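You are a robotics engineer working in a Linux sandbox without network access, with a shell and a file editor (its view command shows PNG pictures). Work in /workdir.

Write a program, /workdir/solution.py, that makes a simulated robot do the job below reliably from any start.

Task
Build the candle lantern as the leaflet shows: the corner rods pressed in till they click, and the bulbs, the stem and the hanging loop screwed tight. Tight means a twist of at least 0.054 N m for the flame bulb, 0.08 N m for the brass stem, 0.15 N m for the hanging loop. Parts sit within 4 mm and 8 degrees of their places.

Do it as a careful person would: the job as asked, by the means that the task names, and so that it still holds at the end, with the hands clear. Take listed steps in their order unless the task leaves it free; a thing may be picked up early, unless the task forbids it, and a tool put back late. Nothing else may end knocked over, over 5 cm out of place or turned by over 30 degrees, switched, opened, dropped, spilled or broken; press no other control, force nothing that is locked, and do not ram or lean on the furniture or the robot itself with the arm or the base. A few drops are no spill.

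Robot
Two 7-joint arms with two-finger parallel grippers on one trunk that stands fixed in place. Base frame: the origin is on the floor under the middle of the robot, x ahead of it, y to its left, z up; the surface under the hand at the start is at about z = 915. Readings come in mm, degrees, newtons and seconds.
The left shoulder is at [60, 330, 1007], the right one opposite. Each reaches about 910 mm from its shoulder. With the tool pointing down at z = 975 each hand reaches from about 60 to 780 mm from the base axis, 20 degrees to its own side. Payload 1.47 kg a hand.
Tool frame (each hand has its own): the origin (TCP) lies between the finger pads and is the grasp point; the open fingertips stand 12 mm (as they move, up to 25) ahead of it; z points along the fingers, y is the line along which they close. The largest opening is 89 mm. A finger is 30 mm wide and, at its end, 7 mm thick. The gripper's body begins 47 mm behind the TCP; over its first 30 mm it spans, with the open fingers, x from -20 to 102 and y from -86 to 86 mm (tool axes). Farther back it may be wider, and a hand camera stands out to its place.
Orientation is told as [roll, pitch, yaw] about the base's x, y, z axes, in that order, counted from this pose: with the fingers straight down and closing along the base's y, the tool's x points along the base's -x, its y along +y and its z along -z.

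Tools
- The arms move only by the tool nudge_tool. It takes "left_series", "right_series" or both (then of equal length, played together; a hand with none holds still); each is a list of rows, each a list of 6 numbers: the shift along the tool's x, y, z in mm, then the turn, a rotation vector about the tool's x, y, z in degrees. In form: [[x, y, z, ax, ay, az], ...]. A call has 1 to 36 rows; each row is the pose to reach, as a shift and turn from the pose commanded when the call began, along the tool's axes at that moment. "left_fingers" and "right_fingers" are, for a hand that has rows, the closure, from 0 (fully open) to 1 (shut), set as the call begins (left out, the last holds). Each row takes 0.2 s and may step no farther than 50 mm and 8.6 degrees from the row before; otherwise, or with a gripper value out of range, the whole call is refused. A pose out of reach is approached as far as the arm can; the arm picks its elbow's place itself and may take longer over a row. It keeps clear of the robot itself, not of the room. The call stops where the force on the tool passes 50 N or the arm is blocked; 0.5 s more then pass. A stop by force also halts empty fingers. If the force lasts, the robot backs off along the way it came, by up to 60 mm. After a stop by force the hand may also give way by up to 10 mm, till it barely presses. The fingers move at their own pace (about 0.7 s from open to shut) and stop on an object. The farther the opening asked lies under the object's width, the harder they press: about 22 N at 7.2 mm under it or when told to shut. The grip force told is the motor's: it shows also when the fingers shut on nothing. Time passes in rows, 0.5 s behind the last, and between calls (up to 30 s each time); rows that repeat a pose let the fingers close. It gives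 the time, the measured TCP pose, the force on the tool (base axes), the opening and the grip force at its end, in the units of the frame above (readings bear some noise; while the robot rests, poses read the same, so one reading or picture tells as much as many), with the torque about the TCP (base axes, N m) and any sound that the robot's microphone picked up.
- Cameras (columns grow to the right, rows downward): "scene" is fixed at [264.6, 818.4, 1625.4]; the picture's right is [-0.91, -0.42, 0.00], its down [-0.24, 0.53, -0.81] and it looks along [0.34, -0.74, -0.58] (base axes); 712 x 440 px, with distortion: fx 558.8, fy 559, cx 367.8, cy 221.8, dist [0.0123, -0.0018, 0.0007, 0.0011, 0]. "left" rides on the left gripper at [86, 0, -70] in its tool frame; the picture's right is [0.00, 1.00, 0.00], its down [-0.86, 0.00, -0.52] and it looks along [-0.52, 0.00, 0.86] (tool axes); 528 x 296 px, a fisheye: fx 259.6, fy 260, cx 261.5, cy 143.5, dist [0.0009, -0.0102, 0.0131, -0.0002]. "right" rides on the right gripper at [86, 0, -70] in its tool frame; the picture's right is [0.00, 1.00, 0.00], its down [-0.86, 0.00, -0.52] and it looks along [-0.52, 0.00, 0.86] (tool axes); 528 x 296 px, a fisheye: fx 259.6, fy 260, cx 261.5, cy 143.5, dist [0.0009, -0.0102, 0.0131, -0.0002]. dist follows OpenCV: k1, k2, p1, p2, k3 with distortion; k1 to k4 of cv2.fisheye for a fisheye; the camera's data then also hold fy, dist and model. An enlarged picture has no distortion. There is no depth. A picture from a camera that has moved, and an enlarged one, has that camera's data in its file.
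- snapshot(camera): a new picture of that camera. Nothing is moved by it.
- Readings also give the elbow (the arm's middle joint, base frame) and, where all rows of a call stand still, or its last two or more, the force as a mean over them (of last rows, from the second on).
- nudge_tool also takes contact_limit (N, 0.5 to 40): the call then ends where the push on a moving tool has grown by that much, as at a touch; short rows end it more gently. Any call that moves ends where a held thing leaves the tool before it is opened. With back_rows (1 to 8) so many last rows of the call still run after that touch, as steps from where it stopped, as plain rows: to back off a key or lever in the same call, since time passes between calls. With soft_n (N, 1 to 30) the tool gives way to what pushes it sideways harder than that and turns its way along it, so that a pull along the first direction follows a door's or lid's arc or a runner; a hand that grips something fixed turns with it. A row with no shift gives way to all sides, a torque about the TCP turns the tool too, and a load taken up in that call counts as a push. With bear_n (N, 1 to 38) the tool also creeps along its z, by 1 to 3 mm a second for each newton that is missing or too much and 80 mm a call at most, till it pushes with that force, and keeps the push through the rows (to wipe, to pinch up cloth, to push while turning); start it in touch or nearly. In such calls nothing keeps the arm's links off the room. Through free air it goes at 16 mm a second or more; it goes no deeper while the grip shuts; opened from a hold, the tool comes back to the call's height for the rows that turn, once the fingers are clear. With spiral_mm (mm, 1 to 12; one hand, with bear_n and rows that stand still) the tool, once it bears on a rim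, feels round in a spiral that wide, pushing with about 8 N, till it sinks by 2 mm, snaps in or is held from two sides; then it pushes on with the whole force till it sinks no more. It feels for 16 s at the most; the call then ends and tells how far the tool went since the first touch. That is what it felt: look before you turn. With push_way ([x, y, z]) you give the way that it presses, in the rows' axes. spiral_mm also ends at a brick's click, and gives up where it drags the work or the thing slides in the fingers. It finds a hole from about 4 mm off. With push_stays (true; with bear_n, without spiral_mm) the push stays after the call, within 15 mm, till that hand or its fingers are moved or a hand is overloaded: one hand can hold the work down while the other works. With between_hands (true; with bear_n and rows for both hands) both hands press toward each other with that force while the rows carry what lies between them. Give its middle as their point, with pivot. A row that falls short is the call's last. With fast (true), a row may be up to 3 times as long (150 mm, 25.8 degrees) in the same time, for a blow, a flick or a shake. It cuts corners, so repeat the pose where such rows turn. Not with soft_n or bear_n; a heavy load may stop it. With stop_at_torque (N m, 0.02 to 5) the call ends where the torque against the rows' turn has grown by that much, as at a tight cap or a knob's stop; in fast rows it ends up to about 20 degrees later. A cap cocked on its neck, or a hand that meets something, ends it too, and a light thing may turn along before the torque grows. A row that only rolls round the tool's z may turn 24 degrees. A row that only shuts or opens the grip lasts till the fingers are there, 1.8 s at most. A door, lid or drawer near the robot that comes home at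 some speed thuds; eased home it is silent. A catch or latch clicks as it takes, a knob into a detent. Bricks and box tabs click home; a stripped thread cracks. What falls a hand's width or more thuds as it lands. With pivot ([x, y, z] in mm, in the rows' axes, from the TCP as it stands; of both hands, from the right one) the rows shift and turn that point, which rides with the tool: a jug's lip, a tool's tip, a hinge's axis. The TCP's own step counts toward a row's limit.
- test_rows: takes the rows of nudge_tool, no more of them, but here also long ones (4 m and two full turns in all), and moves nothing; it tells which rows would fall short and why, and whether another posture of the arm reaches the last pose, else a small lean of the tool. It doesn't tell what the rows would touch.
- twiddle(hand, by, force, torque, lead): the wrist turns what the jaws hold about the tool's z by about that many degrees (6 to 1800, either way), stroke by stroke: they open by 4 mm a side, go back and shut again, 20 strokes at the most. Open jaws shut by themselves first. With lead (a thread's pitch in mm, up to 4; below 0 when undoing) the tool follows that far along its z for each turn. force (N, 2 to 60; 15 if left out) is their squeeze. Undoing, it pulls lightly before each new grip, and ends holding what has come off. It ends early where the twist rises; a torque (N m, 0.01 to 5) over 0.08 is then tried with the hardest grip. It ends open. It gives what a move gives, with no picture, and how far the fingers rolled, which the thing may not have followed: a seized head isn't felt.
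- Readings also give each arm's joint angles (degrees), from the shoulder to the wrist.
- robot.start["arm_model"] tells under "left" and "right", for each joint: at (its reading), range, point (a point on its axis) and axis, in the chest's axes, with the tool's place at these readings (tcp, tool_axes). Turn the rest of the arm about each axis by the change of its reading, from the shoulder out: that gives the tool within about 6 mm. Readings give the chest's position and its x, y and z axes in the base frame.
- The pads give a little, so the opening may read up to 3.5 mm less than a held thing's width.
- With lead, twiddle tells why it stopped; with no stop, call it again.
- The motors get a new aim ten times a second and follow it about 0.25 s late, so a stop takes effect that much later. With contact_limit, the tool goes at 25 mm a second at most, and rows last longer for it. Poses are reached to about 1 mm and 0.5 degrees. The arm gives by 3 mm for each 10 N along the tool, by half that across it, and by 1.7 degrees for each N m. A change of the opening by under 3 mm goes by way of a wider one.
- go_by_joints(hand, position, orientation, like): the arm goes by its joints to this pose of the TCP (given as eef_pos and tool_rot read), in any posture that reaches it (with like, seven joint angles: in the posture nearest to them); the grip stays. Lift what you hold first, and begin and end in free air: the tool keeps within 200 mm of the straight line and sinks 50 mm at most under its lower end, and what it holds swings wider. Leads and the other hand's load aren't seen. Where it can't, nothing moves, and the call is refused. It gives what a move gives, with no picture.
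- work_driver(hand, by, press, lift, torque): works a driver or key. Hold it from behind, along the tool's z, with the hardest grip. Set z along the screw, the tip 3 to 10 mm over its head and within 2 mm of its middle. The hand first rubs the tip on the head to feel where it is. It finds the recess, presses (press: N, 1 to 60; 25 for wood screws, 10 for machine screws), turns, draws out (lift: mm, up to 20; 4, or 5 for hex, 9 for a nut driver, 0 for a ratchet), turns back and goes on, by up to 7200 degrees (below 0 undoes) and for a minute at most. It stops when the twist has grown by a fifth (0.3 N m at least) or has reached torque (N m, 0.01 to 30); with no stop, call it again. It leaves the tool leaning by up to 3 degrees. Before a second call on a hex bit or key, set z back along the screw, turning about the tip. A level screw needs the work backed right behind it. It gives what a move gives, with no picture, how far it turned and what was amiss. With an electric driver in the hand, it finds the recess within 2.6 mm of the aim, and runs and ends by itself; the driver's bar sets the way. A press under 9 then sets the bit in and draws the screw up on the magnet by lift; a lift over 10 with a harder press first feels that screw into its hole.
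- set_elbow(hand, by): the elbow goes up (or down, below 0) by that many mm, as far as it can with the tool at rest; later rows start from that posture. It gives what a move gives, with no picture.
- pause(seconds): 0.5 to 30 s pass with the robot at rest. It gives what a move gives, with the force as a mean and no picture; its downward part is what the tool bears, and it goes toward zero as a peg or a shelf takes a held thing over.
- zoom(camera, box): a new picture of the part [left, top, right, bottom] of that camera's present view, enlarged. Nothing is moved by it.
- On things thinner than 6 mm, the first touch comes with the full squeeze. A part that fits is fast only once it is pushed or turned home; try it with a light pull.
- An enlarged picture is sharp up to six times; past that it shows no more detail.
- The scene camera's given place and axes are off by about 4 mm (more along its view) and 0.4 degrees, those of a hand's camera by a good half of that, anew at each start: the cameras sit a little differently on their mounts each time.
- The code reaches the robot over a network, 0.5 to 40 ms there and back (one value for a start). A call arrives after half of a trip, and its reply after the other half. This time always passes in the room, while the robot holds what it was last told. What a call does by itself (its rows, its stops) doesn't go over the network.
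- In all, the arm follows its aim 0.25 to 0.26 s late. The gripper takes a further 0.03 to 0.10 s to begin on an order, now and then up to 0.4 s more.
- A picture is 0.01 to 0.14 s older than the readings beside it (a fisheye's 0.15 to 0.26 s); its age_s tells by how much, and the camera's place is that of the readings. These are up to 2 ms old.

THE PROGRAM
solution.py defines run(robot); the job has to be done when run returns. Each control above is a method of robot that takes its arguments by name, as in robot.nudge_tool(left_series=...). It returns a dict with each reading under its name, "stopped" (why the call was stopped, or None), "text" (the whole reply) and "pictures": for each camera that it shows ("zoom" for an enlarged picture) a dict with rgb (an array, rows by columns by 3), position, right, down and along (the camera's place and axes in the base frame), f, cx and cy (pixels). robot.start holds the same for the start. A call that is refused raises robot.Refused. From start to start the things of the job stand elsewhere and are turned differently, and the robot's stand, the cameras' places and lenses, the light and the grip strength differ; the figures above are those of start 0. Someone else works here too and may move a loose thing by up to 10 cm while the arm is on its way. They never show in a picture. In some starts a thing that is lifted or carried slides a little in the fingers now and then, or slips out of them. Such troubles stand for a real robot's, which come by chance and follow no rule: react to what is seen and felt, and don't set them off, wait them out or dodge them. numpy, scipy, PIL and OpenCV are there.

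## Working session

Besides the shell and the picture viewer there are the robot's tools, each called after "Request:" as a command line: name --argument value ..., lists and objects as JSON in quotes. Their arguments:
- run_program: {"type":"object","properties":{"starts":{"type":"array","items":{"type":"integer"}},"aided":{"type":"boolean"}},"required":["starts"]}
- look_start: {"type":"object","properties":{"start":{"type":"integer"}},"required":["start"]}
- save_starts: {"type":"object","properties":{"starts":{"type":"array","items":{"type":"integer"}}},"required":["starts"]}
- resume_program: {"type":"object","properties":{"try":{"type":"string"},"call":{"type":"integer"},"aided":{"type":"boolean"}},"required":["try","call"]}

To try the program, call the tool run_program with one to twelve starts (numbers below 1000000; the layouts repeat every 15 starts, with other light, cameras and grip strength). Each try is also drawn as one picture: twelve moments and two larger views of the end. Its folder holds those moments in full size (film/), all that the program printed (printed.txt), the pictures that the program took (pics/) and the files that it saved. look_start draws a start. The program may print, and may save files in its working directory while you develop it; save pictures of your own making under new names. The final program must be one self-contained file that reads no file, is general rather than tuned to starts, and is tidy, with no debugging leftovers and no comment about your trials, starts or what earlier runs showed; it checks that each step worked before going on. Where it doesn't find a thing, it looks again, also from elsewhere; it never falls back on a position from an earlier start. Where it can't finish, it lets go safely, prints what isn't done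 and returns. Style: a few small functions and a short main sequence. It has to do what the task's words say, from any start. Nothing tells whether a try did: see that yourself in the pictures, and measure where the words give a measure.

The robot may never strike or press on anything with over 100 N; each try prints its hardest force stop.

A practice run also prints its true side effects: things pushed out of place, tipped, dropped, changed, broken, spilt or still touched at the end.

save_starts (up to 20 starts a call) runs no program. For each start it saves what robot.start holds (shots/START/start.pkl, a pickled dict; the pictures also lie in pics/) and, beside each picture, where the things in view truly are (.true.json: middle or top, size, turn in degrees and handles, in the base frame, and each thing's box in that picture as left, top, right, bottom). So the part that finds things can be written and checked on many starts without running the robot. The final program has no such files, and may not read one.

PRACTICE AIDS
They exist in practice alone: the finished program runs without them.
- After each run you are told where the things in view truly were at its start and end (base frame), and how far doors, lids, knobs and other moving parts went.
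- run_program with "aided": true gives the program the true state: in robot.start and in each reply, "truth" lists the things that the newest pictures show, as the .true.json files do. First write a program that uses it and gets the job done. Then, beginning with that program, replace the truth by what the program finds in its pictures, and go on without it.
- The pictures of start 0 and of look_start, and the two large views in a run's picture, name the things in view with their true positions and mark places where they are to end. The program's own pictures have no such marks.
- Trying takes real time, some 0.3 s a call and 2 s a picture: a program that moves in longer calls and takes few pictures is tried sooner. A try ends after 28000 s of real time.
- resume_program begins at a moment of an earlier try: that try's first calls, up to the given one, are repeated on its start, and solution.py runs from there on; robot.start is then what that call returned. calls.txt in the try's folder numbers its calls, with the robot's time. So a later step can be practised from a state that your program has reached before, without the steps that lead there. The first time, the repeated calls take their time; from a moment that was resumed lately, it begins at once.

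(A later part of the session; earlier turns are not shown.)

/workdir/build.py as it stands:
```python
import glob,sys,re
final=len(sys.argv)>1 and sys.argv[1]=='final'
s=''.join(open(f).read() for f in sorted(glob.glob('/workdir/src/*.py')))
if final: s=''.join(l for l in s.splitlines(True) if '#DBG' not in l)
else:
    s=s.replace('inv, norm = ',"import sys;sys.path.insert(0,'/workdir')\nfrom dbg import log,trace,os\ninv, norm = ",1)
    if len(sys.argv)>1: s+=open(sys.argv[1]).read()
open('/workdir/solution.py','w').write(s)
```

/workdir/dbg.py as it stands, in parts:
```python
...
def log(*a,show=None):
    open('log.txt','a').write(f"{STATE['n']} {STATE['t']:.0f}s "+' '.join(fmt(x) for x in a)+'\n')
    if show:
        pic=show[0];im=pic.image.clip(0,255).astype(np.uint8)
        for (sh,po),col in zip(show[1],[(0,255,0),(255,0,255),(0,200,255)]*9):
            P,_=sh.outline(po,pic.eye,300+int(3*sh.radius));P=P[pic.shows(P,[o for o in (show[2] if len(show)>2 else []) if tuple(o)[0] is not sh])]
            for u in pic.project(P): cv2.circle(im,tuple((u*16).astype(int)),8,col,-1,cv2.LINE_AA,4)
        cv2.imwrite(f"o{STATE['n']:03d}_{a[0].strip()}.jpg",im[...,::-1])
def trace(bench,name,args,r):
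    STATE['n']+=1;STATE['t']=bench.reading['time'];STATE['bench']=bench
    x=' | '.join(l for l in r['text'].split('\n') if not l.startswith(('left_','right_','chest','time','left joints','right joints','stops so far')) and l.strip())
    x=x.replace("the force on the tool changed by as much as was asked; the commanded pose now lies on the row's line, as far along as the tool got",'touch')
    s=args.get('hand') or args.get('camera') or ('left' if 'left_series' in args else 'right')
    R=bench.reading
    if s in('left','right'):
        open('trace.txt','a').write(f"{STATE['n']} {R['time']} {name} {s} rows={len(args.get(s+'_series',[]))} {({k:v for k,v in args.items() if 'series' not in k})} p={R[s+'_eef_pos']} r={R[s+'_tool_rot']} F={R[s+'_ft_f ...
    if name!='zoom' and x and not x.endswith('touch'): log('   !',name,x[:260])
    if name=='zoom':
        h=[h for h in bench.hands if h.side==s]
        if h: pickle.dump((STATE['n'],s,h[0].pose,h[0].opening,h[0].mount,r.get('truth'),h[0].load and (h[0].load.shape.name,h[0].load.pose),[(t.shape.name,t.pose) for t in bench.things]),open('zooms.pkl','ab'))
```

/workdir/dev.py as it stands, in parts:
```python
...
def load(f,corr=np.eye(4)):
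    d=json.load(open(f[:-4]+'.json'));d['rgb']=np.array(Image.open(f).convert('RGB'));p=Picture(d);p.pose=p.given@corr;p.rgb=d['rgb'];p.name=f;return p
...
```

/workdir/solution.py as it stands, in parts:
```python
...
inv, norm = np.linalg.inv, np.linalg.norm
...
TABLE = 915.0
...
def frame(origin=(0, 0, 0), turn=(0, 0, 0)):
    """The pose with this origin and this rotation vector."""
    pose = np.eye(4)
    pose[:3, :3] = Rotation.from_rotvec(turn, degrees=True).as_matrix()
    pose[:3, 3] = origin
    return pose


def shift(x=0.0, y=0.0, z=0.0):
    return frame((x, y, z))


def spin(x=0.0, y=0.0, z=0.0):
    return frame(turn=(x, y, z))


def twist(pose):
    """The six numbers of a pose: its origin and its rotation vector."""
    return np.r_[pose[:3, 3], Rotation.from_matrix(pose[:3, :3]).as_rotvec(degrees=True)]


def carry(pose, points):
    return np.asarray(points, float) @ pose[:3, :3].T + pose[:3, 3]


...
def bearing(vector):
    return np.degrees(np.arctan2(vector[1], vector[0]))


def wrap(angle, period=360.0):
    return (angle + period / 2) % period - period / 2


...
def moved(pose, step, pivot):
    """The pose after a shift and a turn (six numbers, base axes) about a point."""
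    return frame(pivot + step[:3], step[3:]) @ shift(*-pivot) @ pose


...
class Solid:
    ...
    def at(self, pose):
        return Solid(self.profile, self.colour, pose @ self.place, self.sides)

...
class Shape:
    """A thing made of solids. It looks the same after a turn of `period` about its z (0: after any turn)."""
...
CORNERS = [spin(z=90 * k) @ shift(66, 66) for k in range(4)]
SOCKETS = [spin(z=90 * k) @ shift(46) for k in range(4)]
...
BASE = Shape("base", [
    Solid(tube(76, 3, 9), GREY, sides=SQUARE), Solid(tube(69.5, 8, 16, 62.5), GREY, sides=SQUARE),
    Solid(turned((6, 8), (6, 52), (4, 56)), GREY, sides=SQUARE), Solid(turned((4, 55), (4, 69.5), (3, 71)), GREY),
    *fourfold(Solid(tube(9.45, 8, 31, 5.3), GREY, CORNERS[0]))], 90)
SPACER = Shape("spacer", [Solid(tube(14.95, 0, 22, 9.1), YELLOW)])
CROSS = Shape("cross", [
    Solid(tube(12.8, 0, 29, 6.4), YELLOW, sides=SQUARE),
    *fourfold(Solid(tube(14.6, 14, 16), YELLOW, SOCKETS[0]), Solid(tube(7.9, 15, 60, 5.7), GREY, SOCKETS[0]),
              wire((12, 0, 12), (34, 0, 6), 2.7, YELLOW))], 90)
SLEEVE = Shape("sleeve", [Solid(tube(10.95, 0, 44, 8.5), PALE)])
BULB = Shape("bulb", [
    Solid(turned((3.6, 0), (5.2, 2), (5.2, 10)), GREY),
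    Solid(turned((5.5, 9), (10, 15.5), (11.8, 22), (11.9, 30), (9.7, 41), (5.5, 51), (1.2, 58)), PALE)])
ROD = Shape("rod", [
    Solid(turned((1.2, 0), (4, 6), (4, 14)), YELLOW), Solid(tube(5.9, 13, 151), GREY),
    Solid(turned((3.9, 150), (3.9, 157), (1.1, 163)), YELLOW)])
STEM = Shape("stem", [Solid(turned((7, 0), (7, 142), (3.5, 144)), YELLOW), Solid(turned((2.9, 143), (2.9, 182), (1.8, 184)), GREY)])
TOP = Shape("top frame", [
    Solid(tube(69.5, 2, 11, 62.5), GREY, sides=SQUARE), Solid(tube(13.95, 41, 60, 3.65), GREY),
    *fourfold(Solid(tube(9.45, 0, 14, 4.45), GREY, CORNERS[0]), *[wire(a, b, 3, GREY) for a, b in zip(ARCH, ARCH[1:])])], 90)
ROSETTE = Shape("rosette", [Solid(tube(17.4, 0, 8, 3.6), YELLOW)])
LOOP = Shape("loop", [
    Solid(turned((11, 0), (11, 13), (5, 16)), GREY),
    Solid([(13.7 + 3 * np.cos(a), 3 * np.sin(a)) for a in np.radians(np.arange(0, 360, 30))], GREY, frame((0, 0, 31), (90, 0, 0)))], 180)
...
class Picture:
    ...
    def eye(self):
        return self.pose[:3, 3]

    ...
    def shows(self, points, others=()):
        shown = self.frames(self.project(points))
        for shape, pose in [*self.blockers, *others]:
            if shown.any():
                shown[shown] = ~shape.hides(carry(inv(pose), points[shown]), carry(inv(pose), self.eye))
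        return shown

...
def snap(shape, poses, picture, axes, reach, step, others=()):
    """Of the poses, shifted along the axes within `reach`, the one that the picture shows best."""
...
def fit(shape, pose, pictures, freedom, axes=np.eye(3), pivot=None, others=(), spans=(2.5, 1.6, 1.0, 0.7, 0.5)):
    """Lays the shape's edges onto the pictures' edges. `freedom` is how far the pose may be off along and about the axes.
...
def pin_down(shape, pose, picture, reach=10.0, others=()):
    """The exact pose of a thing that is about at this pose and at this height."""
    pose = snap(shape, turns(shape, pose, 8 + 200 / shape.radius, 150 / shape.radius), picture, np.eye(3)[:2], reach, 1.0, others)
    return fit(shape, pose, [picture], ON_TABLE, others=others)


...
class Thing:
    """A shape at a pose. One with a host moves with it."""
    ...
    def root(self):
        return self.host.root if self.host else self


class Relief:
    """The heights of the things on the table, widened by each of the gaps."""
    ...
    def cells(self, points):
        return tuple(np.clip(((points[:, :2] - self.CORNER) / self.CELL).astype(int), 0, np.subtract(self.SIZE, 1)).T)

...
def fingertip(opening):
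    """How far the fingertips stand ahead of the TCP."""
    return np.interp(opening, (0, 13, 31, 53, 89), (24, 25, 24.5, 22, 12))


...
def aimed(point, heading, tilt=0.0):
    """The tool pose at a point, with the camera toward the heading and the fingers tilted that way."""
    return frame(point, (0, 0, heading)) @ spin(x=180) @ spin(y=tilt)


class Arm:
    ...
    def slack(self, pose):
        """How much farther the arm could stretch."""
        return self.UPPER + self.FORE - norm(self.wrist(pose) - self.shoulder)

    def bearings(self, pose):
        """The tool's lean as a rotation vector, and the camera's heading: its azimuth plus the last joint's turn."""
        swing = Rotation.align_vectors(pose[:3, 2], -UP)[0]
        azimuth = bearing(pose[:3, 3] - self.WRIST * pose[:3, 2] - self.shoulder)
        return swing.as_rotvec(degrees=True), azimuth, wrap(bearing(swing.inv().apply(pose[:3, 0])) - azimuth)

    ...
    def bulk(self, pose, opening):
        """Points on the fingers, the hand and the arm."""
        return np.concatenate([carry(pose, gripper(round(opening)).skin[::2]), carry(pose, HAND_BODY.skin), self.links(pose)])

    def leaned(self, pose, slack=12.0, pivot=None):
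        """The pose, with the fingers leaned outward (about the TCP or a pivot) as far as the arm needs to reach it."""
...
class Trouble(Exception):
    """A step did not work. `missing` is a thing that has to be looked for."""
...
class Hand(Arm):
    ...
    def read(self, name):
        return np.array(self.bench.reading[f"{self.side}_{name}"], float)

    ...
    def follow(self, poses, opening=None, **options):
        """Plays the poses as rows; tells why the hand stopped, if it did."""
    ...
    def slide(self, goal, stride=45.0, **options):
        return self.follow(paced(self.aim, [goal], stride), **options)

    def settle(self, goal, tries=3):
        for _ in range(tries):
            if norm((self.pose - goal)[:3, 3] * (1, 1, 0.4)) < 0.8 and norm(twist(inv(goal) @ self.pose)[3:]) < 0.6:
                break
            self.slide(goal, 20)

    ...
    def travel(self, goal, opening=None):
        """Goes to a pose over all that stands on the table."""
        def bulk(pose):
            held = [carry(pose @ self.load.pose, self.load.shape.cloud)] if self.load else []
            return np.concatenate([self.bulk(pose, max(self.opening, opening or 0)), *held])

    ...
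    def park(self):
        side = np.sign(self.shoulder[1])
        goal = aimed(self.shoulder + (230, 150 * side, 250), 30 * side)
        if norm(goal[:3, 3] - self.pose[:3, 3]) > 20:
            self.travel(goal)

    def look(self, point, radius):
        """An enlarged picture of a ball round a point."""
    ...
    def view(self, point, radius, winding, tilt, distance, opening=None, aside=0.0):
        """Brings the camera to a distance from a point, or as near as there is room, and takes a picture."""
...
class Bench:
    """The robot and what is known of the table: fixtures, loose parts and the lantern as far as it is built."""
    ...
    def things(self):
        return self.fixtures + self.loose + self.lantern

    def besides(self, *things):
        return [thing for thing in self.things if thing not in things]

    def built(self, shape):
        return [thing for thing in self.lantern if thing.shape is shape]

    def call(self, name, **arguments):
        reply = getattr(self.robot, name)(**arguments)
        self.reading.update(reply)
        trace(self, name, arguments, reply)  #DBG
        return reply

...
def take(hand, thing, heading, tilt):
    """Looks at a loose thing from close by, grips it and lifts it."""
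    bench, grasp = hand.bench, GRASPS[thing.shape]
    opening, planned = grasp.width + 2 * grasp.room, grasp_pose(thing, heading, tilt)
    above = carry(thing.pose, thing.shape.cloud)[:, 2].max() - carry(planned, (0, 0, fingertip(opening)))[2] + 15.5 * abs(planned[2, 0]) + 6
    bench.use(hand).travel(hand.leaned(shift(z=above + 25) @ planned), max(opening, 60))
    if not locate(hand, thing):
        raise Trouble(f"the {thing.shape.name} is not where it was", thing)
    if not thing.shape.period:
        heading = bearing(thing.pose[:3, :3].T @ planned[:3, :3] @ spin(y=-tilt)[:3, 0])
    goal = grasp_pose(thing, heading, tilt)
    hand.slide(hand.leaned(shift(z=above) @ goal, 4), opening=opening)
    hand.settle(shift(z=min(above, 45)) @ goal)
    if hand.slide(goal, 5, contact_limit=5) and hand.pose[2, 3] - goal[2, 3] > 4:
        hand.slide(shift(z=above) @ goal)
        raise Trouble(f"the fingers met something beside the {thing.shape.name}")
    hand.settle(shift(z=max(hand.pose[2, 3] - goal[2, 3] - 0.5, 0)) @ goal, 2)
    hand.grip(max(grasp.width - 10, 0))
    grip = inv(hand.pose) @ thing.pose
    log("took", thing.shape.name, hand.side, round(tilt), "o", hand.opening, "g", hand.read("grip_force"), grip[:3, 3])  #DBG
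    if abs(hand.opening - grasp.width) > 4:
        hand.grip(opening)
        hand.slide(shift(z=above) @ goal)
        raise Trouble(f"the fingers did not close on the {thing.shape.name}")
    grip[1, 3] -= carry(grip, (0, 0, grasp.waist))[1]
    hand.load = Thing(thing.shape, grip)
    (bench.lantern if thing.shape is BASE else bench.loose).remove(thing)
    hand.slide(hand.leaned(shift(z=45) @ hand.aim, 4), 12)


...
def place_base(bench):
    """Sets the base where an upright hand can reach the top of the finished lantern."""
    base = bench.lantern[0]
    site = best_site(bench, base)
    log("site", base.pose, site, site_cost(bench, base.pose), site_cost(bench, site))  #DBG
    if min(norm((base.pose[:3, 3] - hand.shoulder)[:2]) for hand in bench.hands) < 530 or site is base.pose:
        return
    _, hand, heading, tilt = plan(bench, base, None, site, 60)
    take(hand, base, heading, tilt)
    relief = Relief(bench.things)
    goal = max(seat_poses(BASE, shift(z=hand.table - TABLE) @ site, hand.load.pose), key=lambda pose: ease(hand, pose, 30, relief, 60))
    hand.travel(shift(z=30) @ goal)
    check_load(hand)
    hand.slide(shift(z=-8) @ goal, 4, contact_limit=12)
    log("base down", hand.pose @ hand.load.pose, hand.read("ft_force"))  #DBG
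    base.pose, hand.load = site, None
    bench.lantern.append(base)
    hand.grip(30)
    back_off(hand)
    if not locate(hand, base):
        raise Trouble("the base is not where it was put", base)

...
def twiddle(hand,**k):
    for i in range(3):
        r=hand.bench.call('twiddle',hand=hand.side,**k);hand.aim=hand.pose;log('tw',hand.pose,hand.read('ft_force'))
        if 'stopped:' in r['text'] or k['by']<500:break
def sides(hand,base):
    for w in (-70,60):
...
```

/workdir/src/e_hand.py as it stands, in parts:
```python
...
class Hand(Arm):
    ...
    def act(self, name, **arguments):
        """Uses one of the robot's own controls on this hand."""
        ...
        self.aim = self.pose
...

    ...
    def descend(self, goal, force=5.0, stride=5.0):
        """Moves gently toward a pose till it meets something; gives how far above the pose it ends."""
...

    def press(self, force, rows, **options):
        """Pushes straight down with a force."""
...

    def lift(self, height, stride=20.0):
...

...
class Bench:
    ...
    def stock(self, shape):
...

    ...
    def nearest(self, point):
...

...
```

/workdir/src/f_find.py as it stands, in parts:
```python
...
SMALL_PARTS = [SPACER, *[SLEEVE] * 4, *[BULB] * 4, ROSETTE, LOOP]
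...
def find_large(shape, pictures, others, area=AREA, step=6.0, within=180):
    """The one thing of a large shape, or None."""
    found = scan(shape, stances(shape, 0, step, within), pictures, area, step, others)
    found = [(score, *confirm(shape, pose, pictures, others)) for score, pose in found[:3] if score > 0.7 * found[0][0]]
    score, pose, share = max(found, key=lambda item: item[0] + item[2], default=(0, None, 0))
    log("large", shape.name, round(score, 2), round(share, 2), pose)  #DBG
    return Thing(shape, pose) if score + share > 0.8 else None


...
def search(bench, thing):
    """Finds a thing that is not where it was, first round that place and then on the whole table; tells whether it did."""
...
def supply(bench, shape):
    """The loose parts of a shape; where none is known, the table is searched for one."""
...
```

```bash
cd /workdir && sed -i 's/if score + share > 0.8 else None/if score + share > 0.7 else None/' src/f_find.py && cat > src/h_pick.py <<'E'


# ---------------------------------------------------------------- taking and placing

@dataclass
class Grasp:
    """How a part is held: its width, the height on it where the pads close, how far the fingertips reach past that,
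    the lowest height that they may reach, and the room to each side of the open fingers."""
    width: float
    waist: float
    depth: float
    floor: float = 2.0
    room: float = 8.0


GRASPS = {BASE: Grasp(12, 40, 14), SPACER: Grasp(29, 15, 10), CROSS: Grasp(26, 25, 7, 18, 4.5), SLEEVE: Grasp(22, 32, 12),
          BULB: Grasp(23.5, 26, 9), ROD: Grasp(12, 116, 16), STEM: Grasp(14, 132, 10), TOP: Grasp(28, 57, 4, 53),
          ROSETTE: Grasp(35, 5, 4, 1.0), LOOP: Grasp(6, 33, 11, room=10)}
PECKS = [(0, 0), (2, 0), (-2, 0), (0, 2), (0, -2), (2.5, 2.5), (-2.5, -2.5), (2.5, -2.5), (-2.5, 2.5), (0, 0)]


def grasp_pose(thing, heading, tilt):
    """The tool pose that holds a thing; heading and tilt are counted in the thing's own frame."""
    grasp, tip = GRASPS[thing.shape], fingertip(GRASPS[thing.shape].width)
    pose = thing.pose @ aimed((0, 0, grasp.waist), heading, tilt)
    pose = pose @ shift(np.clip(24 * pose[2, 0], -8, 8), 0, grasp.depth - tip)
    lowest = carry(pose, [(-15.5, 0, tip), (15.5, 0, tip)])[:, 2].min()
    floor = carry(thing.pose, thing.shape.cloud)[:, 2].min() + (2 if thing.lying else grasp.floor)
    return shift(z=max(floor - lowest, 0)) @ pose


def ways_to_hold(thing):
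    """The headings and tilts in which the fingers may close on a thing."""
    if not thing.lying:
        return itertools.product(range(0, 360, thing.shape.period or 15), (0, 6, -6, 12, -12, 20, -20, 28, -28, 36, -36, 45))
    upward = bearing(thing.pose[2, :2])
    return [(upward + turn, sign * tilt) for turn, sign in ((0, -1), (180, 1)) for tilt in (40, 50, 60, 75, 90)]


def ease(hand, pose, opening, lift, relief, own=None):
    """How comfortably a hand works at a pose: mostly the gap that it keeps. Below zero it cannot.
    The fingertips may come close to what the `own` relief shows."""
    slack, (_, _, winding) = hand.slack(shift(z=lift) @ pose), hand.bearings(pose)
    if min(slack, hand.slack(pose)) < 6 or abs(winding) > 155 or pose[2, 2] > 0.05:
        return -1.0
    points = hand.bulk(pose, opening)
    ahead = carry(inv(pose), points)[:, 2] > fingertip(opening) - 30
    gap = min(relief.gap(points), 16) if own is None else min(relief.gap(points), own.gap(points[~ahead]) + 4, 16)
    return gap if gap < 0 else 2 + gap + min(slack, 40) / 20 - abs(winding) / 100


def best_seating(hand, shape, grip, seats, lift, reliefs):
    """The handiest tool pose that puts a held shape on one of the seats, in any turn that fits: (ease, pose, seat's number)."""
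    goals = [(seat @ spin(z=turn) @ inv(grip), number) for number, seat in enumerate(seats) for turn in range(0, 360, shape.period or 15)]
    return max(((ease(hand, goal, GRASPS[shape].width + 10, lift, *reliefs), goal, number) for goal, number in goals), key=lambda item: item[0])


def plan(bench, things, seats, lift, host=None, later=()):
    """The best way to take one of the things to one of the seats: (merit, hand, thing, heading, tilt). Lying things go first.
    `later` are things that will stand in the way by then."""
    options, placing = [(-1.0, None, None, 0, 0)], {}
    for thing in things:
        grasp = GRASPS[thing.shape]
        at_pick = Relief([*bench.besides(thing), *later]), Relief([thing])
        at_seat = Relief(bench.besides(thing, host)), Relief([host] * bool(host))
        for hand, (heading, tilt) in itertools.product(bench.hands, ways_to_hold(thing)):
            pose, way = grasp_pose(thing, heading, tilt), (hand, tilt, thing.lying)
            taking = ease(hand, pose, grasp.width + 2 * grasp.room, 45, *at_pick)
            if taking > 0 and way not in placing:
                placing[way] = best_seating(hand, thing.shape, inv(pose) @ thing.pose, seats, lift, at_seat)[0]
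            if taking > 0 and placing[way] > 0:
                merit = 40 - 100 / (2 + taking) - 60 / (2 + placing[way]) - abs(tilt) / 6 - 2 * bool(tilt) + 25 * thing.lying
                failures = sum(norm(twist(inv(pose) @ failed)[3:]) < 40 for failed in thing.failed_grasps)
                options.append((max(merit, 0.1) * 0.7 ** failures, hand, thing, heading, tilt))
    return max(options, key=lambda option: option[0])


def locate(hand, thing, reach=12.0):
    """Measures a loose thing's pose anew from where the hand is."""
    others = [other for other in hand.bench.besides(thing) if norm(other.middle - thing.middle) < 250]
    picture = hand.look(thing.middle, thing.shape.radius + reach + 5)
    tipping = 1.5 if thing.shape in (ROD, STEM) else 0
    pose, _ = pin_down(thing.shape, thing.pose, picture, reach, others)
    pose, share = fit(thing.shape, pose, [picture], (3, 3, 0.7, tipping, tipping, 3), others=others)
    log("locate", thing.shape.name, pose, round(share, 2), pose[:2, 3] - thing.pose[:2, 3], show=(picture, [(thing.shape, pose)]))  #DBG
    if share < 0.45:
        raise Trouble(f"the {thing.shape.name} is not where it was", thing)
    thing.pose = pose


def close_on(hand, thing, goal):
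    """Lowers the open fingers to the goal and shuts them; tells whether they hold the thing. For a flat one they feel for the table."""
    grasp = GRASPS[thing.shape]
    past = 6 if grasp.floor < 2 else 0
    above = hand.descend(shift(z=-past) @ goal, *((3, 3) if past else (5, 5))) - past
    log(" at grasp", round(above, 1), hand.read("ft_force"))  #DBG
    if above > 4.5:
        return False
    hand.settle(shift(z=above + 2 if past else max(above - 0.5, 0)) @ goal, 2)
    hand.grip(max(grasp.width - 10, 0))
    return abs(hand.opening - grasp.width) < 4 and hand.read("grip_force") > 10


def take(bench, things, seats, lift, host=None):
    """Looks at one of the loose things from close by, grips it so that it can go to one of the seats, and lifts it. Gives the hand."""
    merit, hand, thing, heading, tilt = plan(bench, things, seats, lift, host)
    log("plan", things[0].shape.name, round(merit, 1), hand and hand.side, heading, tilt, thing and thing.pose)  #DBG
    if not hand:
        raise Trouble(f"no hand can take the {things[0].shape.name} to its place", things[0])
    grasp = GRASPS[thing.shape]
    opening, planned = grasp.width + 2 * grasp.room, grasp_pose(thing, heading, tilt)
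    above = carry(thing.pose, thing.shape.cloud)[:, 2].max() - carry(planned, (0, 0, fingertip(opening)))[2] + 15.5 * abs(planned[2, 0]) + 6
    thing.failed_grasps.append(planned)
    hand.travel(hand.leaned(shift(z=above + 25) @ planned), max(opening, 60))
    locate(hand, thing)
    if not thing.shape.period:
        heading = bearing(thing.pose[:3, :3].T @ planned[:3, :3] @ spin(y=-tilt)[:3, 0])
    goal = grasp_pose(thing, heading, tilt)
    hand.slide(hand.leaned(shift(z=above) @ goal, 4), opening=opening)
    hand.settle(shift(z=min(above, 45)) @ goal)
    if not close_on(hand, thing, goal):
        log("no grip", hand.opening, hand.read("grip_force"), hand.pose[:3, 3] - goal[:3, 3])  #DBG
        hand.grip(opening)
        raise Trouble(f"the fingers did not close on the {thing.shape.name}")
    grip = inv(hand.pose) @ thing.pose
    log("took", thing.shape.name, hand.side, round(tilt), "o", hand.opening, "g", hand.read("grip_force"), grip[:3, 3])  #DBG
    grip[1, 3] -= carry(grip, (0, 0, grasp.waist))[1]
    hand.load, hand.origin = Thing(thing.shape, grip), thing
    bench.loose.remove(thing)
    thing.failed_grasps.pop()
    hand.lift(45, 12)
    check_load(hand)
    return hand


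def holds(hand):
    return hand.read("grip_force") > 5 and hand.opening > GRASPS[hand.load.shape].width - 5


def check_load(hand):
    if not holds(hand):
        raise Trouble(f"the {hand.load.shape.name} slipped out of the fingers")


def measure_load(hand, pictures):
    """Finds how the held thing sits in the fingers now: it may have slid or swung between the pads."""
    shape, axes = hand.load.shape, hand.pose[:3, :3]
    held = hand.pose @ hand.load.pose
    waist = carry(held, (0, 0, GRASPS[shape].waist))
    pose = snap(shape, [held], pictures[0], axes.T[1:2], 3, 0.5)
    pose, share = fit(shape, pose, pictures, (1, 1, 0.7, 0.7, 1, 0.7), axes, waist)
    if share < 0.7:
        swung = [moved(pose, np.r_[0, 0, 0, angle * axes[:, 1]], waist) for angle in np.arange(-12, 12.1, 1.5)]
        slid = fit(shape, snap(shape, swung, pictures[0], axes.T[::2], 10, 1), pictures, (4, 1, 4, 0.7, 4, 0.7), axes, waist)
        log(" slid?", round(share, 2), round(slid[1], 2), np.r_[axes.T @ (carry(slid[0], (0, 0, GRASPS[shape].waist)) - waist), axes.T @ twist(slid[0] @ inv(held))[3:]])  #DBG
        pose, share = slid if slid[1] > share + 0.15 else (pose, share)
    log("load", shape.name, np.r_[axes.T @ (carry(pose, (0, 0, GRASPS[shape].waist)) - waist), axes.T @ twist(pose @ inv(held))[3:]], round(share, 2), show=(pictures[0], [(shape, pose)]))  #DBG
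    hand.load.pose = inv(hand.pose) @ pose


def ensemble(host, things):
    """One shape for a host with the parts that sit on it."""
    parts = [solid.at(thing.seat) for thing in things if thing.host is host for solid in thing.shape.solids]
    return Shape(host.shape.name, host.shape.solids + parts, host.shape.period)


def locate_host(hand, host, pictures):
    """Measures the pose of the lantern's base or cross anew. The cross can only turn on the base."""
    sight = ensemble(host, hand.bench.lantern)
    others = [thing for thing in hand.bench.lantern if host not in (thing, thing.host)]
    others += [(hand.load.shape, hand.pose @ hand.load.pose)] if hand.load else []
    pose, _ = pin_down(sight, host.pose, pictures[0], 7, others)
    pose, share = fit(sight, pose, pictures, (3, 3, 1.5, 0.3, 0.3, 2), others=others)
    log("host", sight.name, pose, round(share, 2), twist(inv(host.pose) @ pose), show=(pictures[0], [(sight, pose)], others))  #DBG
    if share < 0.4:
        raise Trouble(f"the {host.shape.name} is not where it was", host.root)
    host.root.pose = shift(*(pose - host.pose)[:3, 3]) @ host.root.pose
    host.pose = pose


def line_up(hand, host, seats, entry):
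    """Carries the held thing over one of the seats on the host and looks at both. Gives the tool pose that seats it, and the seat."""
    bench, shape = hand.bench, hand.load.shape
    reliefs = Relief(bench.besides(host)), Relief([host])
    _, goal, number = best_seating(hand, shape, hand.load.pose, [host.pose @ seat for seat in seats], entry + 8, reliefs)
    turned_seat = inv(host.pose) @ goal @ hand.load.pose
    hand.travel(hand.leaned(shift(z=entry + 22) @ goal, 4))
    check_load(hand)
    held = hand.pose @ hand.load.pose
    pictures = [hand.look(carry(held, shape.middle), shape.radius + 12), hand.look(carry(host.pose @ turned_seat, (0, 0, entry)), host.shape.radius * 0.85)]
    if shape in (ROD, STEM):
        pictures.append(hand.look(held[:3, 3], 40))
    measure_load(hand, pictures if shape in (ROD, STEM) else pictures[:1])
    locate_host(hand, host, pictures[1:] + pictures[:1])
    target = host.pose @ turned_seat
    if not shape.period:
        target = target @ spin(z=bearing((inv(target) @ hand.pose @ hand.load.pose)[:3, 0]))
    return target @ inv(hand.load.pose), seats[number]


def lower(hand, goal, entry, feel):
    """Lowers the held thing toward its seat and presses it home; gives how far short of the seat it stays.
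    With `feel` it feels round for the way in where it lands on a rim."""
    def short():
        return hand.pose[2, 3] - goal[2, 3]

    hand.settle(shift(z=entry + 3) @ goal, 5)
    hand.descend(shift(z=-3) @ goal)
    log(" down", (hand.pose - goal)[:3, 3], hand.read("ft_force"))  #DBG
    while (before := short()) > 1.5 and holds(hand):
        hand.press(12 if entry > 10 else 7, min(int(before / 3) + 5, 36), soft_n=2)
        log(" bear", (hand.pose - goal)[:3, 3], hand.read("ft_force"))  #DBG
        if feel and short() > max(before - 3, entry - 5):
            feel = hand.press(12, 3, spiral_mm=4)
            log(" spiral", (hand.pose - goal)[:3, 3], hand.read("ft_force"))  #DBG
        if short() > before - 1.5:
            break
    check_load(hand)
    return short()


def insert(hand, goal, entry):
    """Puts the held thing on its seat, trying a little to each side where it does not go in."""
    highest = 0.0
    for number, (x, y) in enumerate(PECKS):
        short = lower(hand, shift(*(x * goal[:2, 0] + y * goal[:2, 1])) @ goal, entry, feel=entry > 10 and not number)
        if short < min(3.0, entry / 2) or short < min(highest - 3, 5):
            return
        highest = max(highest, short)
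        hand.slide(shift(z=entry + 3 - short) @ hand.aim, 12)
    raise Trouble(f"the {hand.load.shape.name} did not go into its place")


def let_go(hand):
    """Opens the fingers and draws the hand back."""
    width, hand.load = GRASPS[hand.load.shape].width, None
    hand.grip(width + 10)
    hand.lift(50)


def set_down(hand, pose):
    """Puts the held thing on the table at a pose."""
    bench, thing = hand.bench, hand.origin
    _, goal, _ = best_seating(hand, thing.shape, hand.load.pose, [pose], 45, [Relief(bench.things)])
    hand.travel(hand.leaned(shift(z=40) @ goal, 4))
    check_load(hand)
    hand.settle(shift(z=33 if thing.shape in (ROD, STEM) else 15) @ goal)
    if hand.descend(shift(z=-6) @ goal, np.clip(4 - hand.read("ft_force")[2], 4, 20), 4) > 13:
        raise Trouble(f"the {thing.shape.name} met something where it was to be put down")
    log("set down", thing.shape.name, hand.pose @ hand.load.pose, hand.read("ft_force"))  #DBG
    thing.pose = goal @ hand.load.pose
    bench.loose.append(thing)
    let_go(hand)


def move(bench, thing, site):
    """Moves a loose thing to another place on the table."""
    hand = take(bench, [thing], [site], 45)
    set_down(hand, site)
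    locate(hand, thing)
E
cat > src/i_steps.py <<'E'


# ---------------------------------------------------------------- screwing

@dataclass
class Thread:
    """How far a part sinks and turns till it is tight, the twist that it needs and gets (N m), and the height of the TCP on it."""
    sink: float
    angle: float
    needs: float
    gets: float
    height: float


def come_over(bench, thing, height, opening):
    """Brings an upright hand round a part of the lantern, its TCP at a height on the part's axis. Gives the hand."""
    def goal():
        point = carry(thing.pose, (0, 0, height))
        azimuth = bearing(point - hand.shoulder)
        return aimed(point, azimuth + (wrap(bearing(thing.pose[:3, 0]) - azimuth - 10, 180) + 10 if thing.shape is LOOP else 0))

    point = carry(thing.pose, (0, 0, height + 25))
    hand = max(bench.hands, key=lambda hand: min(hand.slack(aimed(point, 0)), 30) + 5 * (hand is bench.at_work))
    clear = thing.shape.high[2] - height + fingertip(opening) + 5
    hand.travel(hand.leaned(shift(z=clear + 10) @ goal(), 4), opening)
    locate_host(hand, thing.host, [hand.look(thing.middle, 0.85 * thing.host.shape.radius)])
    hand.settle(hand.leaned(shift(z=clear) @ goal(), 4))
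    if hand.descend(goal()) > 4:
        raise Trouble(f"the fingers met something beside the {thing.shape.name}")
    hand.settle(goal())
    return hand


def twiddle(hand, thread):
    """Screws a round part in; gives the angle turned, and whether it ended tight."""
    turned = 0.0
    for _ in range(4):
        text = hand.act("twiddle", by=thread.angle + 200, force=15, torque=thread.gets, lead=min(360 * thread.sink / thread.angle, 4))["text"]
        turned += sum(abs(float(angle)) for angle in re.findall(r"fingers rolled: (-?[\d.]+)", text))
        slipped = re.search(r"slip, at about ([\d.]+)", text)
        if "stopped:" in text:
            return turned, "rose to the torque" in text or bool(slipped and float(slipped[1]) > 1.2 * thread.needs)
    return turned, False


def held_twist(hand):
    """The twist with which the hand's work resists a turn to the right, as the mean of some readings."""
    return np.mean([hand.bench.call("pause", seconds=0.5)[f"{hand.side}_moment"][2] for _ in range(8)])


def wind(hand, thread):
    """Screws a flat part in by half turns, the fingers opening wide between them; gives the angle turned, and whether it ended tight."""
    turned = 0.0
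    while turned < 1.7 * thread.angle:
        hand.grip(0)
        if not 3 < hand.opening < 10:
            break
        winding = hand.bearings(hand.pose)[2]
        stroke = [hand.aim @ spin(z=angle) for angle in np.linspace(0, winding + 80, int((winding + 80) / 5) + 2)[1:]]
        stop = hand.follow(stroke, bear_n=3, stop_at_torque=0.1)
        turned += winding - hand.bearings(hand.pose)[2]
        log("stroke", stop and stop[:60], round(turned), hand.pose, hand.read("ft_force"), hand.read("moment"))  #DBG
        for _ in range(25 if stop else 0):
            held = held_twist(hand)
            log("  twist", round(held, 3), hand.pose, hand.opening, hand.read("ft_force"))  #DBG
            if held > thread.gets:
                hand.grip(50)
                return turned, True
            hand.follow([hand.aim @ spin(z=2)])
        hand.grip(50)
        hand.follow([hand.aim @ spin(z=-angle) for angle in (*range(20, 181, 20), 180)])
    hand.grip(50)
    return turned, False


def tighten(bench, thing, thread, progress):
    """Screws a part that stands in its thread tight. `progress` lists the angles that it has been turned by."""
    hand = come_over(bench, thing, thread.height, 50 if thing.shape is LOOP else GRASPS[thing.shape].width + 16)
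    turned, tight = (wind if thing.shape is LOOP else twiddle)(hand, thread)
    progress.append(turned)
    log("tight", thing.shape.name, tight, progress)  #DBG
    if tight and sum(progress) < 0.5 * thread.angle and thing.shape is not LOOP:
        hand.act("twiddle", by=-sum(progress) - 30, force=15, torque=2 * thread.gets, lead=-360 * thread.sink / thread.angle)
        progress.clear()
        raise Trouble(f"the {thing.shape.name} jammed in its thread")
    if not tight:
        raise Trouble(f"the {thing.shape.name} did not come tight")
    thing.seat = thing.seat @ shift(z=-thread.sink)
    hand.lift(55)


# ---------------------------------------------------------------- the steps

@dataclass
class Step:
    """A step of the leaflet: the part, what it goes on, its seats there, how deep it goes in, and its thread if it has one."""
    shape: Shape
    host: Shape
    seats: list
    entry: float
    thread: Thread = None


def raised(places, height):
    return [place @ shift(z=height) for place in places]


CANDLE_STEPS = [Step(SPACER, BASE, [shift(z=9)], 62), Step(CROSS, BASE, [shift(z=31)], 40), Step(SLEEVE, CROSS, raised(SOCKETS, 15), 45),
                Step(BULB, CROSS, raised(SOCKETS, 55), 5, Thread(6, 880, 0.054, 0.1, 40))]
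CAGE_STEPS = [Step(ROD, BASE, raised(CORNERS, 15.5), 15.5), Step(STEM, BASE, [shift(z=63.8)], 7, Thread(3.8, 1450, 0.08, 0.12, 147)),
              Step(TOP, BASE, [shift(z=166.5)], 38)]
CROWN_STEPS = [Step(ROSETTE, BASE, [shift(z=226.5)], 18), Step(LOOP, BASE, [shift(z=238.3)], 5.7, Thread(4.3, 1550, 0.15, 0.21, 46))]


def free_site(bench, thing, cost, gap):
    """The cheapest place on the table where a thing keeps a gap from all others."""
    relief, foot = Relief(bench.besides(thing)), thing.shape.cloud[thing.shape.cloud[:, 2] < 9]
    layer = relief.layers[Relief.GAPS.index(gap)]
    places = [np.array([x, y, TABLE]) for x, y in itertools.product(range(350, 640, 5), range(-250, 400, 5))]
    for place in sorted(places, key=lambda place: cost(place) + 0.1 * norm(place - thing.pose[:3, 3])):
        for turn in sorted(range(-45, 45, 9), key=abs) if thing.shape is BASE else [0]:
            site = frame(place, (0, 0, bearing(thing.pose[:3, 0]) + turn))
            points = carry(site, foot)
            if points[:, 0].min() > 310 and layer[relief.cells(points)].max() < TABLE:
                return site
    raise Trouble(f"there is no free place for the {thing.shape.name}")


def spans(bench, place):
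    """How far a place is from the left and from the right shoulder."""
    return [norm((place - hand.shoulder)[:2]) for hand in bench.hands]


def place_base(bench):
    """Sets the base where an upright hand can reach the top of the finished lantern."""
    def cost(place):
        left, right = spans(bench, place)
        return 3 * max(min(left, right) - 520, 0) + max(right - 560, 0) + 0.5 * max(left - 560, 0)

    base = bench.stock(BASE)[0]
    if min(spans(bench, base.pose[:3, 3])) > 530:
        move(bench, base, free_site(bench, base, cost, 12))
    bench.loose.remove(base)
    bench.lantern.append(base)


def make_room(bench, step):
    """Moves a part of a later step away from the base, if the cage would keep the hands from it."""
    def cost(place):
        return 3 * max(240 - norm(place - base.pose[:3, 3]), 0) + max(spans(bench, place)[side] - 520, 0)

    base, thing = bench.lantern[0], supply(bench, step.shape)[0]
    side = bench.hands.index(bench.nearest(base.middle))
    cage = [Thing(earlier.shape, base.pose @ seat) for earlier in CAGE_STEPS for seat in earlier.seats]
    merit = plan(bench, [thing], [base.pose @ step.seats[0]], step.entry + 8, base, cage)[0]
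    log("room", thing.shape.name, round(merit, 1), norm(thing.middle - base.middle))  #DBG
    if thing.lying or (merit < 26 and norm(thing.middle - base.middle) < 220):
        move(bench, thing, free_site(bench, thing, cost, 30))


def click_home(hand, clicks):
    """Presses a rod till it has been heard to click."""
    for force in (12, 15, 18):
        if hand.bench.clicks == clicks:
            hand.press(force, 6, soft_n=2)
    if hand.bench.clicks == clicks:
        raise Trouble("the rod did not click")


def seen_in_place(bench, thing):
    """Whether a part is seen on its seat, from where the hand is or else from two other sides."""
    hand, others, radius = bench.at_work, bench.besides(thing), thing.shape.radius + 30
    for winding in (None, 70, -70):
        picture = hand.look(thing.middle, radius) if winding is None else hand.view(thing.middle, radius, winding, 0, 200)
        pose = snap(thing.shape, [thing.pose], picture, np.eye(3)[:2], 4, 1, others)
        pose, share = fit(thing.shape, pose, [picture], (2, 2, 2, 2, 2, 3), others=others)
        log("check", thing.shape.name, twist(inv(thing.pose) @ pose), round(share, 2), show=(picture, [(thing.shape, pose)], others))  #DBG
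        if share > 0.5:
            return True
    return False


def add_part(bench, step):
    """Puts one part of a step on a free seat; gives it as built in."""
    host = bench.built(step.host)[0]
    seats = [seat for seat in step.seats if all(norm((seat - thing.seat)[:2, 3]) > 10 for thing in bench.built(step.shape))]
    hand = take(bench, supply(bench, step.shape), [host.pose @ seat for seat in seats], step.entry + 8, host)
    goal, seat = line_up(hand, host, seats, step.entry)
    clicks = bench.clicks
    insert(hand, goal, step.entry)
    if step.shape is ROD:
        click_home(hand, clicks)
    turn = bearing((inv(host.pose @ seat) @ hand.pose @ hand.load.pose)[:3, 0]) if step.shape is LOOP else 0
    thing = Thing(step.shape, host.pose @ seat @ spin(z=turn), host)
    bench.lantern.append(thing)
    let_go(hand)
    if not seen_in_place(bench, thing):
        fallen = Thing(thing.shape, thing.pose)
        if search(bench, fallen):
            bench.lantern.remove(thing)
            bench.loose.append(fallen)
            raise Trouble(f"the {thing.shape.name} fell off the lantern")
        print(f"The {thing.shape.name} was felt to go into its place, but could not be seen there.")
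    return thing


def square_cross(bench):
    """Turns the cross, which has some play on its post, back to the middle of that play."""
    base, cross = bench.lantern[0], bench.built(CROSS)[0]
    for _ in range(3):
        hand = bench.at_work
        picture = hand.view(cross.middle, 100, 0, 0, 260)
        for host in (base, cross):
            locate_host(hand, host, [picture])
        skew = bearing(cross.seat[:3, 0])
        log("skew", round(skew, 1))  #DBG
        if abs(skew) < 2:
            return
        hand = come_over(bench, min(bench.built(BULB), key=lambda bulb: min(spans(bench, bulb.middle))), 40, 40)
        hand.grip(GRASPS[BULB].width - 4)
        hand.settle(moved(hand.pose, np.array([0, 0, 0, 0, 0, -skew]), cross.middle))
        hand.grip(40)
        hand.lift(55)


def empty_hands(bench):
    """Puts back what a hand still holds, counts what it lost as lying where it was taken, and draws the hand up."""
    for hand in bench.hands:
        if hand.load and holds(hand):
            set_down(hand, hand.origin.pose)
        elif hand.load:
            bench.loose.append(hand.origin)
            hand.load = None
        elif hand.read("grip_force") > 5:
            hand.grip(hand.opening + 16)
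    if bench.at_work and bench.at_work.pose[2, 3] < TABLE + 320:
        bench.at_work.lift(50)


def persist(bench, action, *arguments):
    """Does something; after any trouble it frees the hands, looks for what is missing and tries again."""
    trouble = None
    for _ in range(6):
        try:
            if trouble:
                print(f"Trying again: {trouble}.")
                empty_hands(bench)
                if trouble.missing and not search(bench, trouble.missing) and trouble.missing.shape in SMALL_PARTS:
                    bench.loose.remove(trouble.missing)
            return action(bench, *arguments)
        except Trouble as latest:
            log("TROUBLE", latest)  #DBG
            trouble = latest
    raise trouble


def carry_out(bench, steps, to_do):
    for step in steps:
        for _ in step.seats:
            thing = persist(bench, add_part, step)
            if step.thread:
                persist(bench, tighten, thing, step.thread, [])
            to_do.remove(step.shape.name)


def retire(bench):
    """Lets go safely and takes both hands away."""
    empty_hands(bench)
    for hand in sorted(bench.hands, key=lambda hand: hand is not bench.at_work):
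        hand.park()


def run(robot):
    bench = Bench(robot)
    to_do = [step.shape.name for step in CANDLE_STEPS + CAGE_STEPS + CROWN_STEPS for _ in step.seats]
    try:
        persist(bench, take_stock)
        persist(bench, place_base)
        carry_out(bench, CANDLE_STEPS, to_do)
        persist(bench, square_cross)
        for step in CROWN_STEPS:
            persist(bench, make_room, step)
        carry_out(bench, CAGE_STEPS + CROWN_STEPS, to_do)
        print("The lantern is built.")
    except Trouble as trouble:
        print(f"Gave up: {trouble}. Not done: {', '.join(to_do)}.")
    try:
        persist(bench, retire)
    except Trouble as trouble:
        print(f"The hands are not clear: {trouble}.")
E
python3 - <<'E'
s=open('/workdir/dbg.py').read()
s=s.replace("    if name!='zoom' and x and not x.endswith('touch'): log('   !',name,x[:260])","    if name not in('zoom','set_elbow') and x and not x.endswith('touch'): log('   !',name,x[:260])")
s=s.replace("    s=args.get('hand') or args.get('camera') or ('left' if 'left_series' in args else 'right')","    s=args.get('hand') or args.get('camera') or ('left' if 'left_series' in args else 'right' if 'right_series' in args else bench.at_work.side)")
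s=s.replace("h[0].mount,r.get('truth')","(h[0].level,h[0].mount),r.get('truth')")
open('/workdir/dbg.py','w').write(s)
E
python3 build.py && python3 -m pyflakes solution.py 2>&1 | head; python3 -c "import solution"; grep -h "twiddle" runs/018_start4/calls.txt | head -2; python3 - <<'E'
import pickle
d=pickle.load(open('/workdir/shots/4/start.pkl','rb'));print(d['text'][:1500])
E
```

```text
python3.13: No module named pyflakes
148 325.6 s twiddle
172 417.1 s twiddle
time: 0.0
left_eef_pos: [354.6, 166.0, 1172.1]
left_tool_rot: [0.0, 0.0, 0.0]
left_ft_force: [-0.1, 0.2, -0.8]
left_moment: [-0.03, 0.0, 0.0]
left_opening: 88.6
left_grip_force: 0.1
left_joint angles: [60.3, -25.8, -21.4, 105.5, -9.3, 98.6, -140.6]
left_elbow: [35.1, 411.7, 1292.9]
right_eef_pos: [363.3, -591.6, 1217.8]
right_tool_rot: [0.0, 0.0, 0.0]
right_ft_force: [0.7, -0.4, -0.1]
right_moment: [0.03, 0.0, -0.03]
right_opening: 89.0
right_grip_force: 0.0
right_joint angles: [-39.8, -7.9, -0.8, 83.5, -0.1, 104.4, 139.3]
right_elbow: [71.0, -338.9, 1305.6]
chest position: [-0.4, -0.1, 1007.0]
chest axes: [[1.0, -0.0004, 0.0], [0.0004, 1.0, 0.0], [0.0, 0.0, 1.0]]
```

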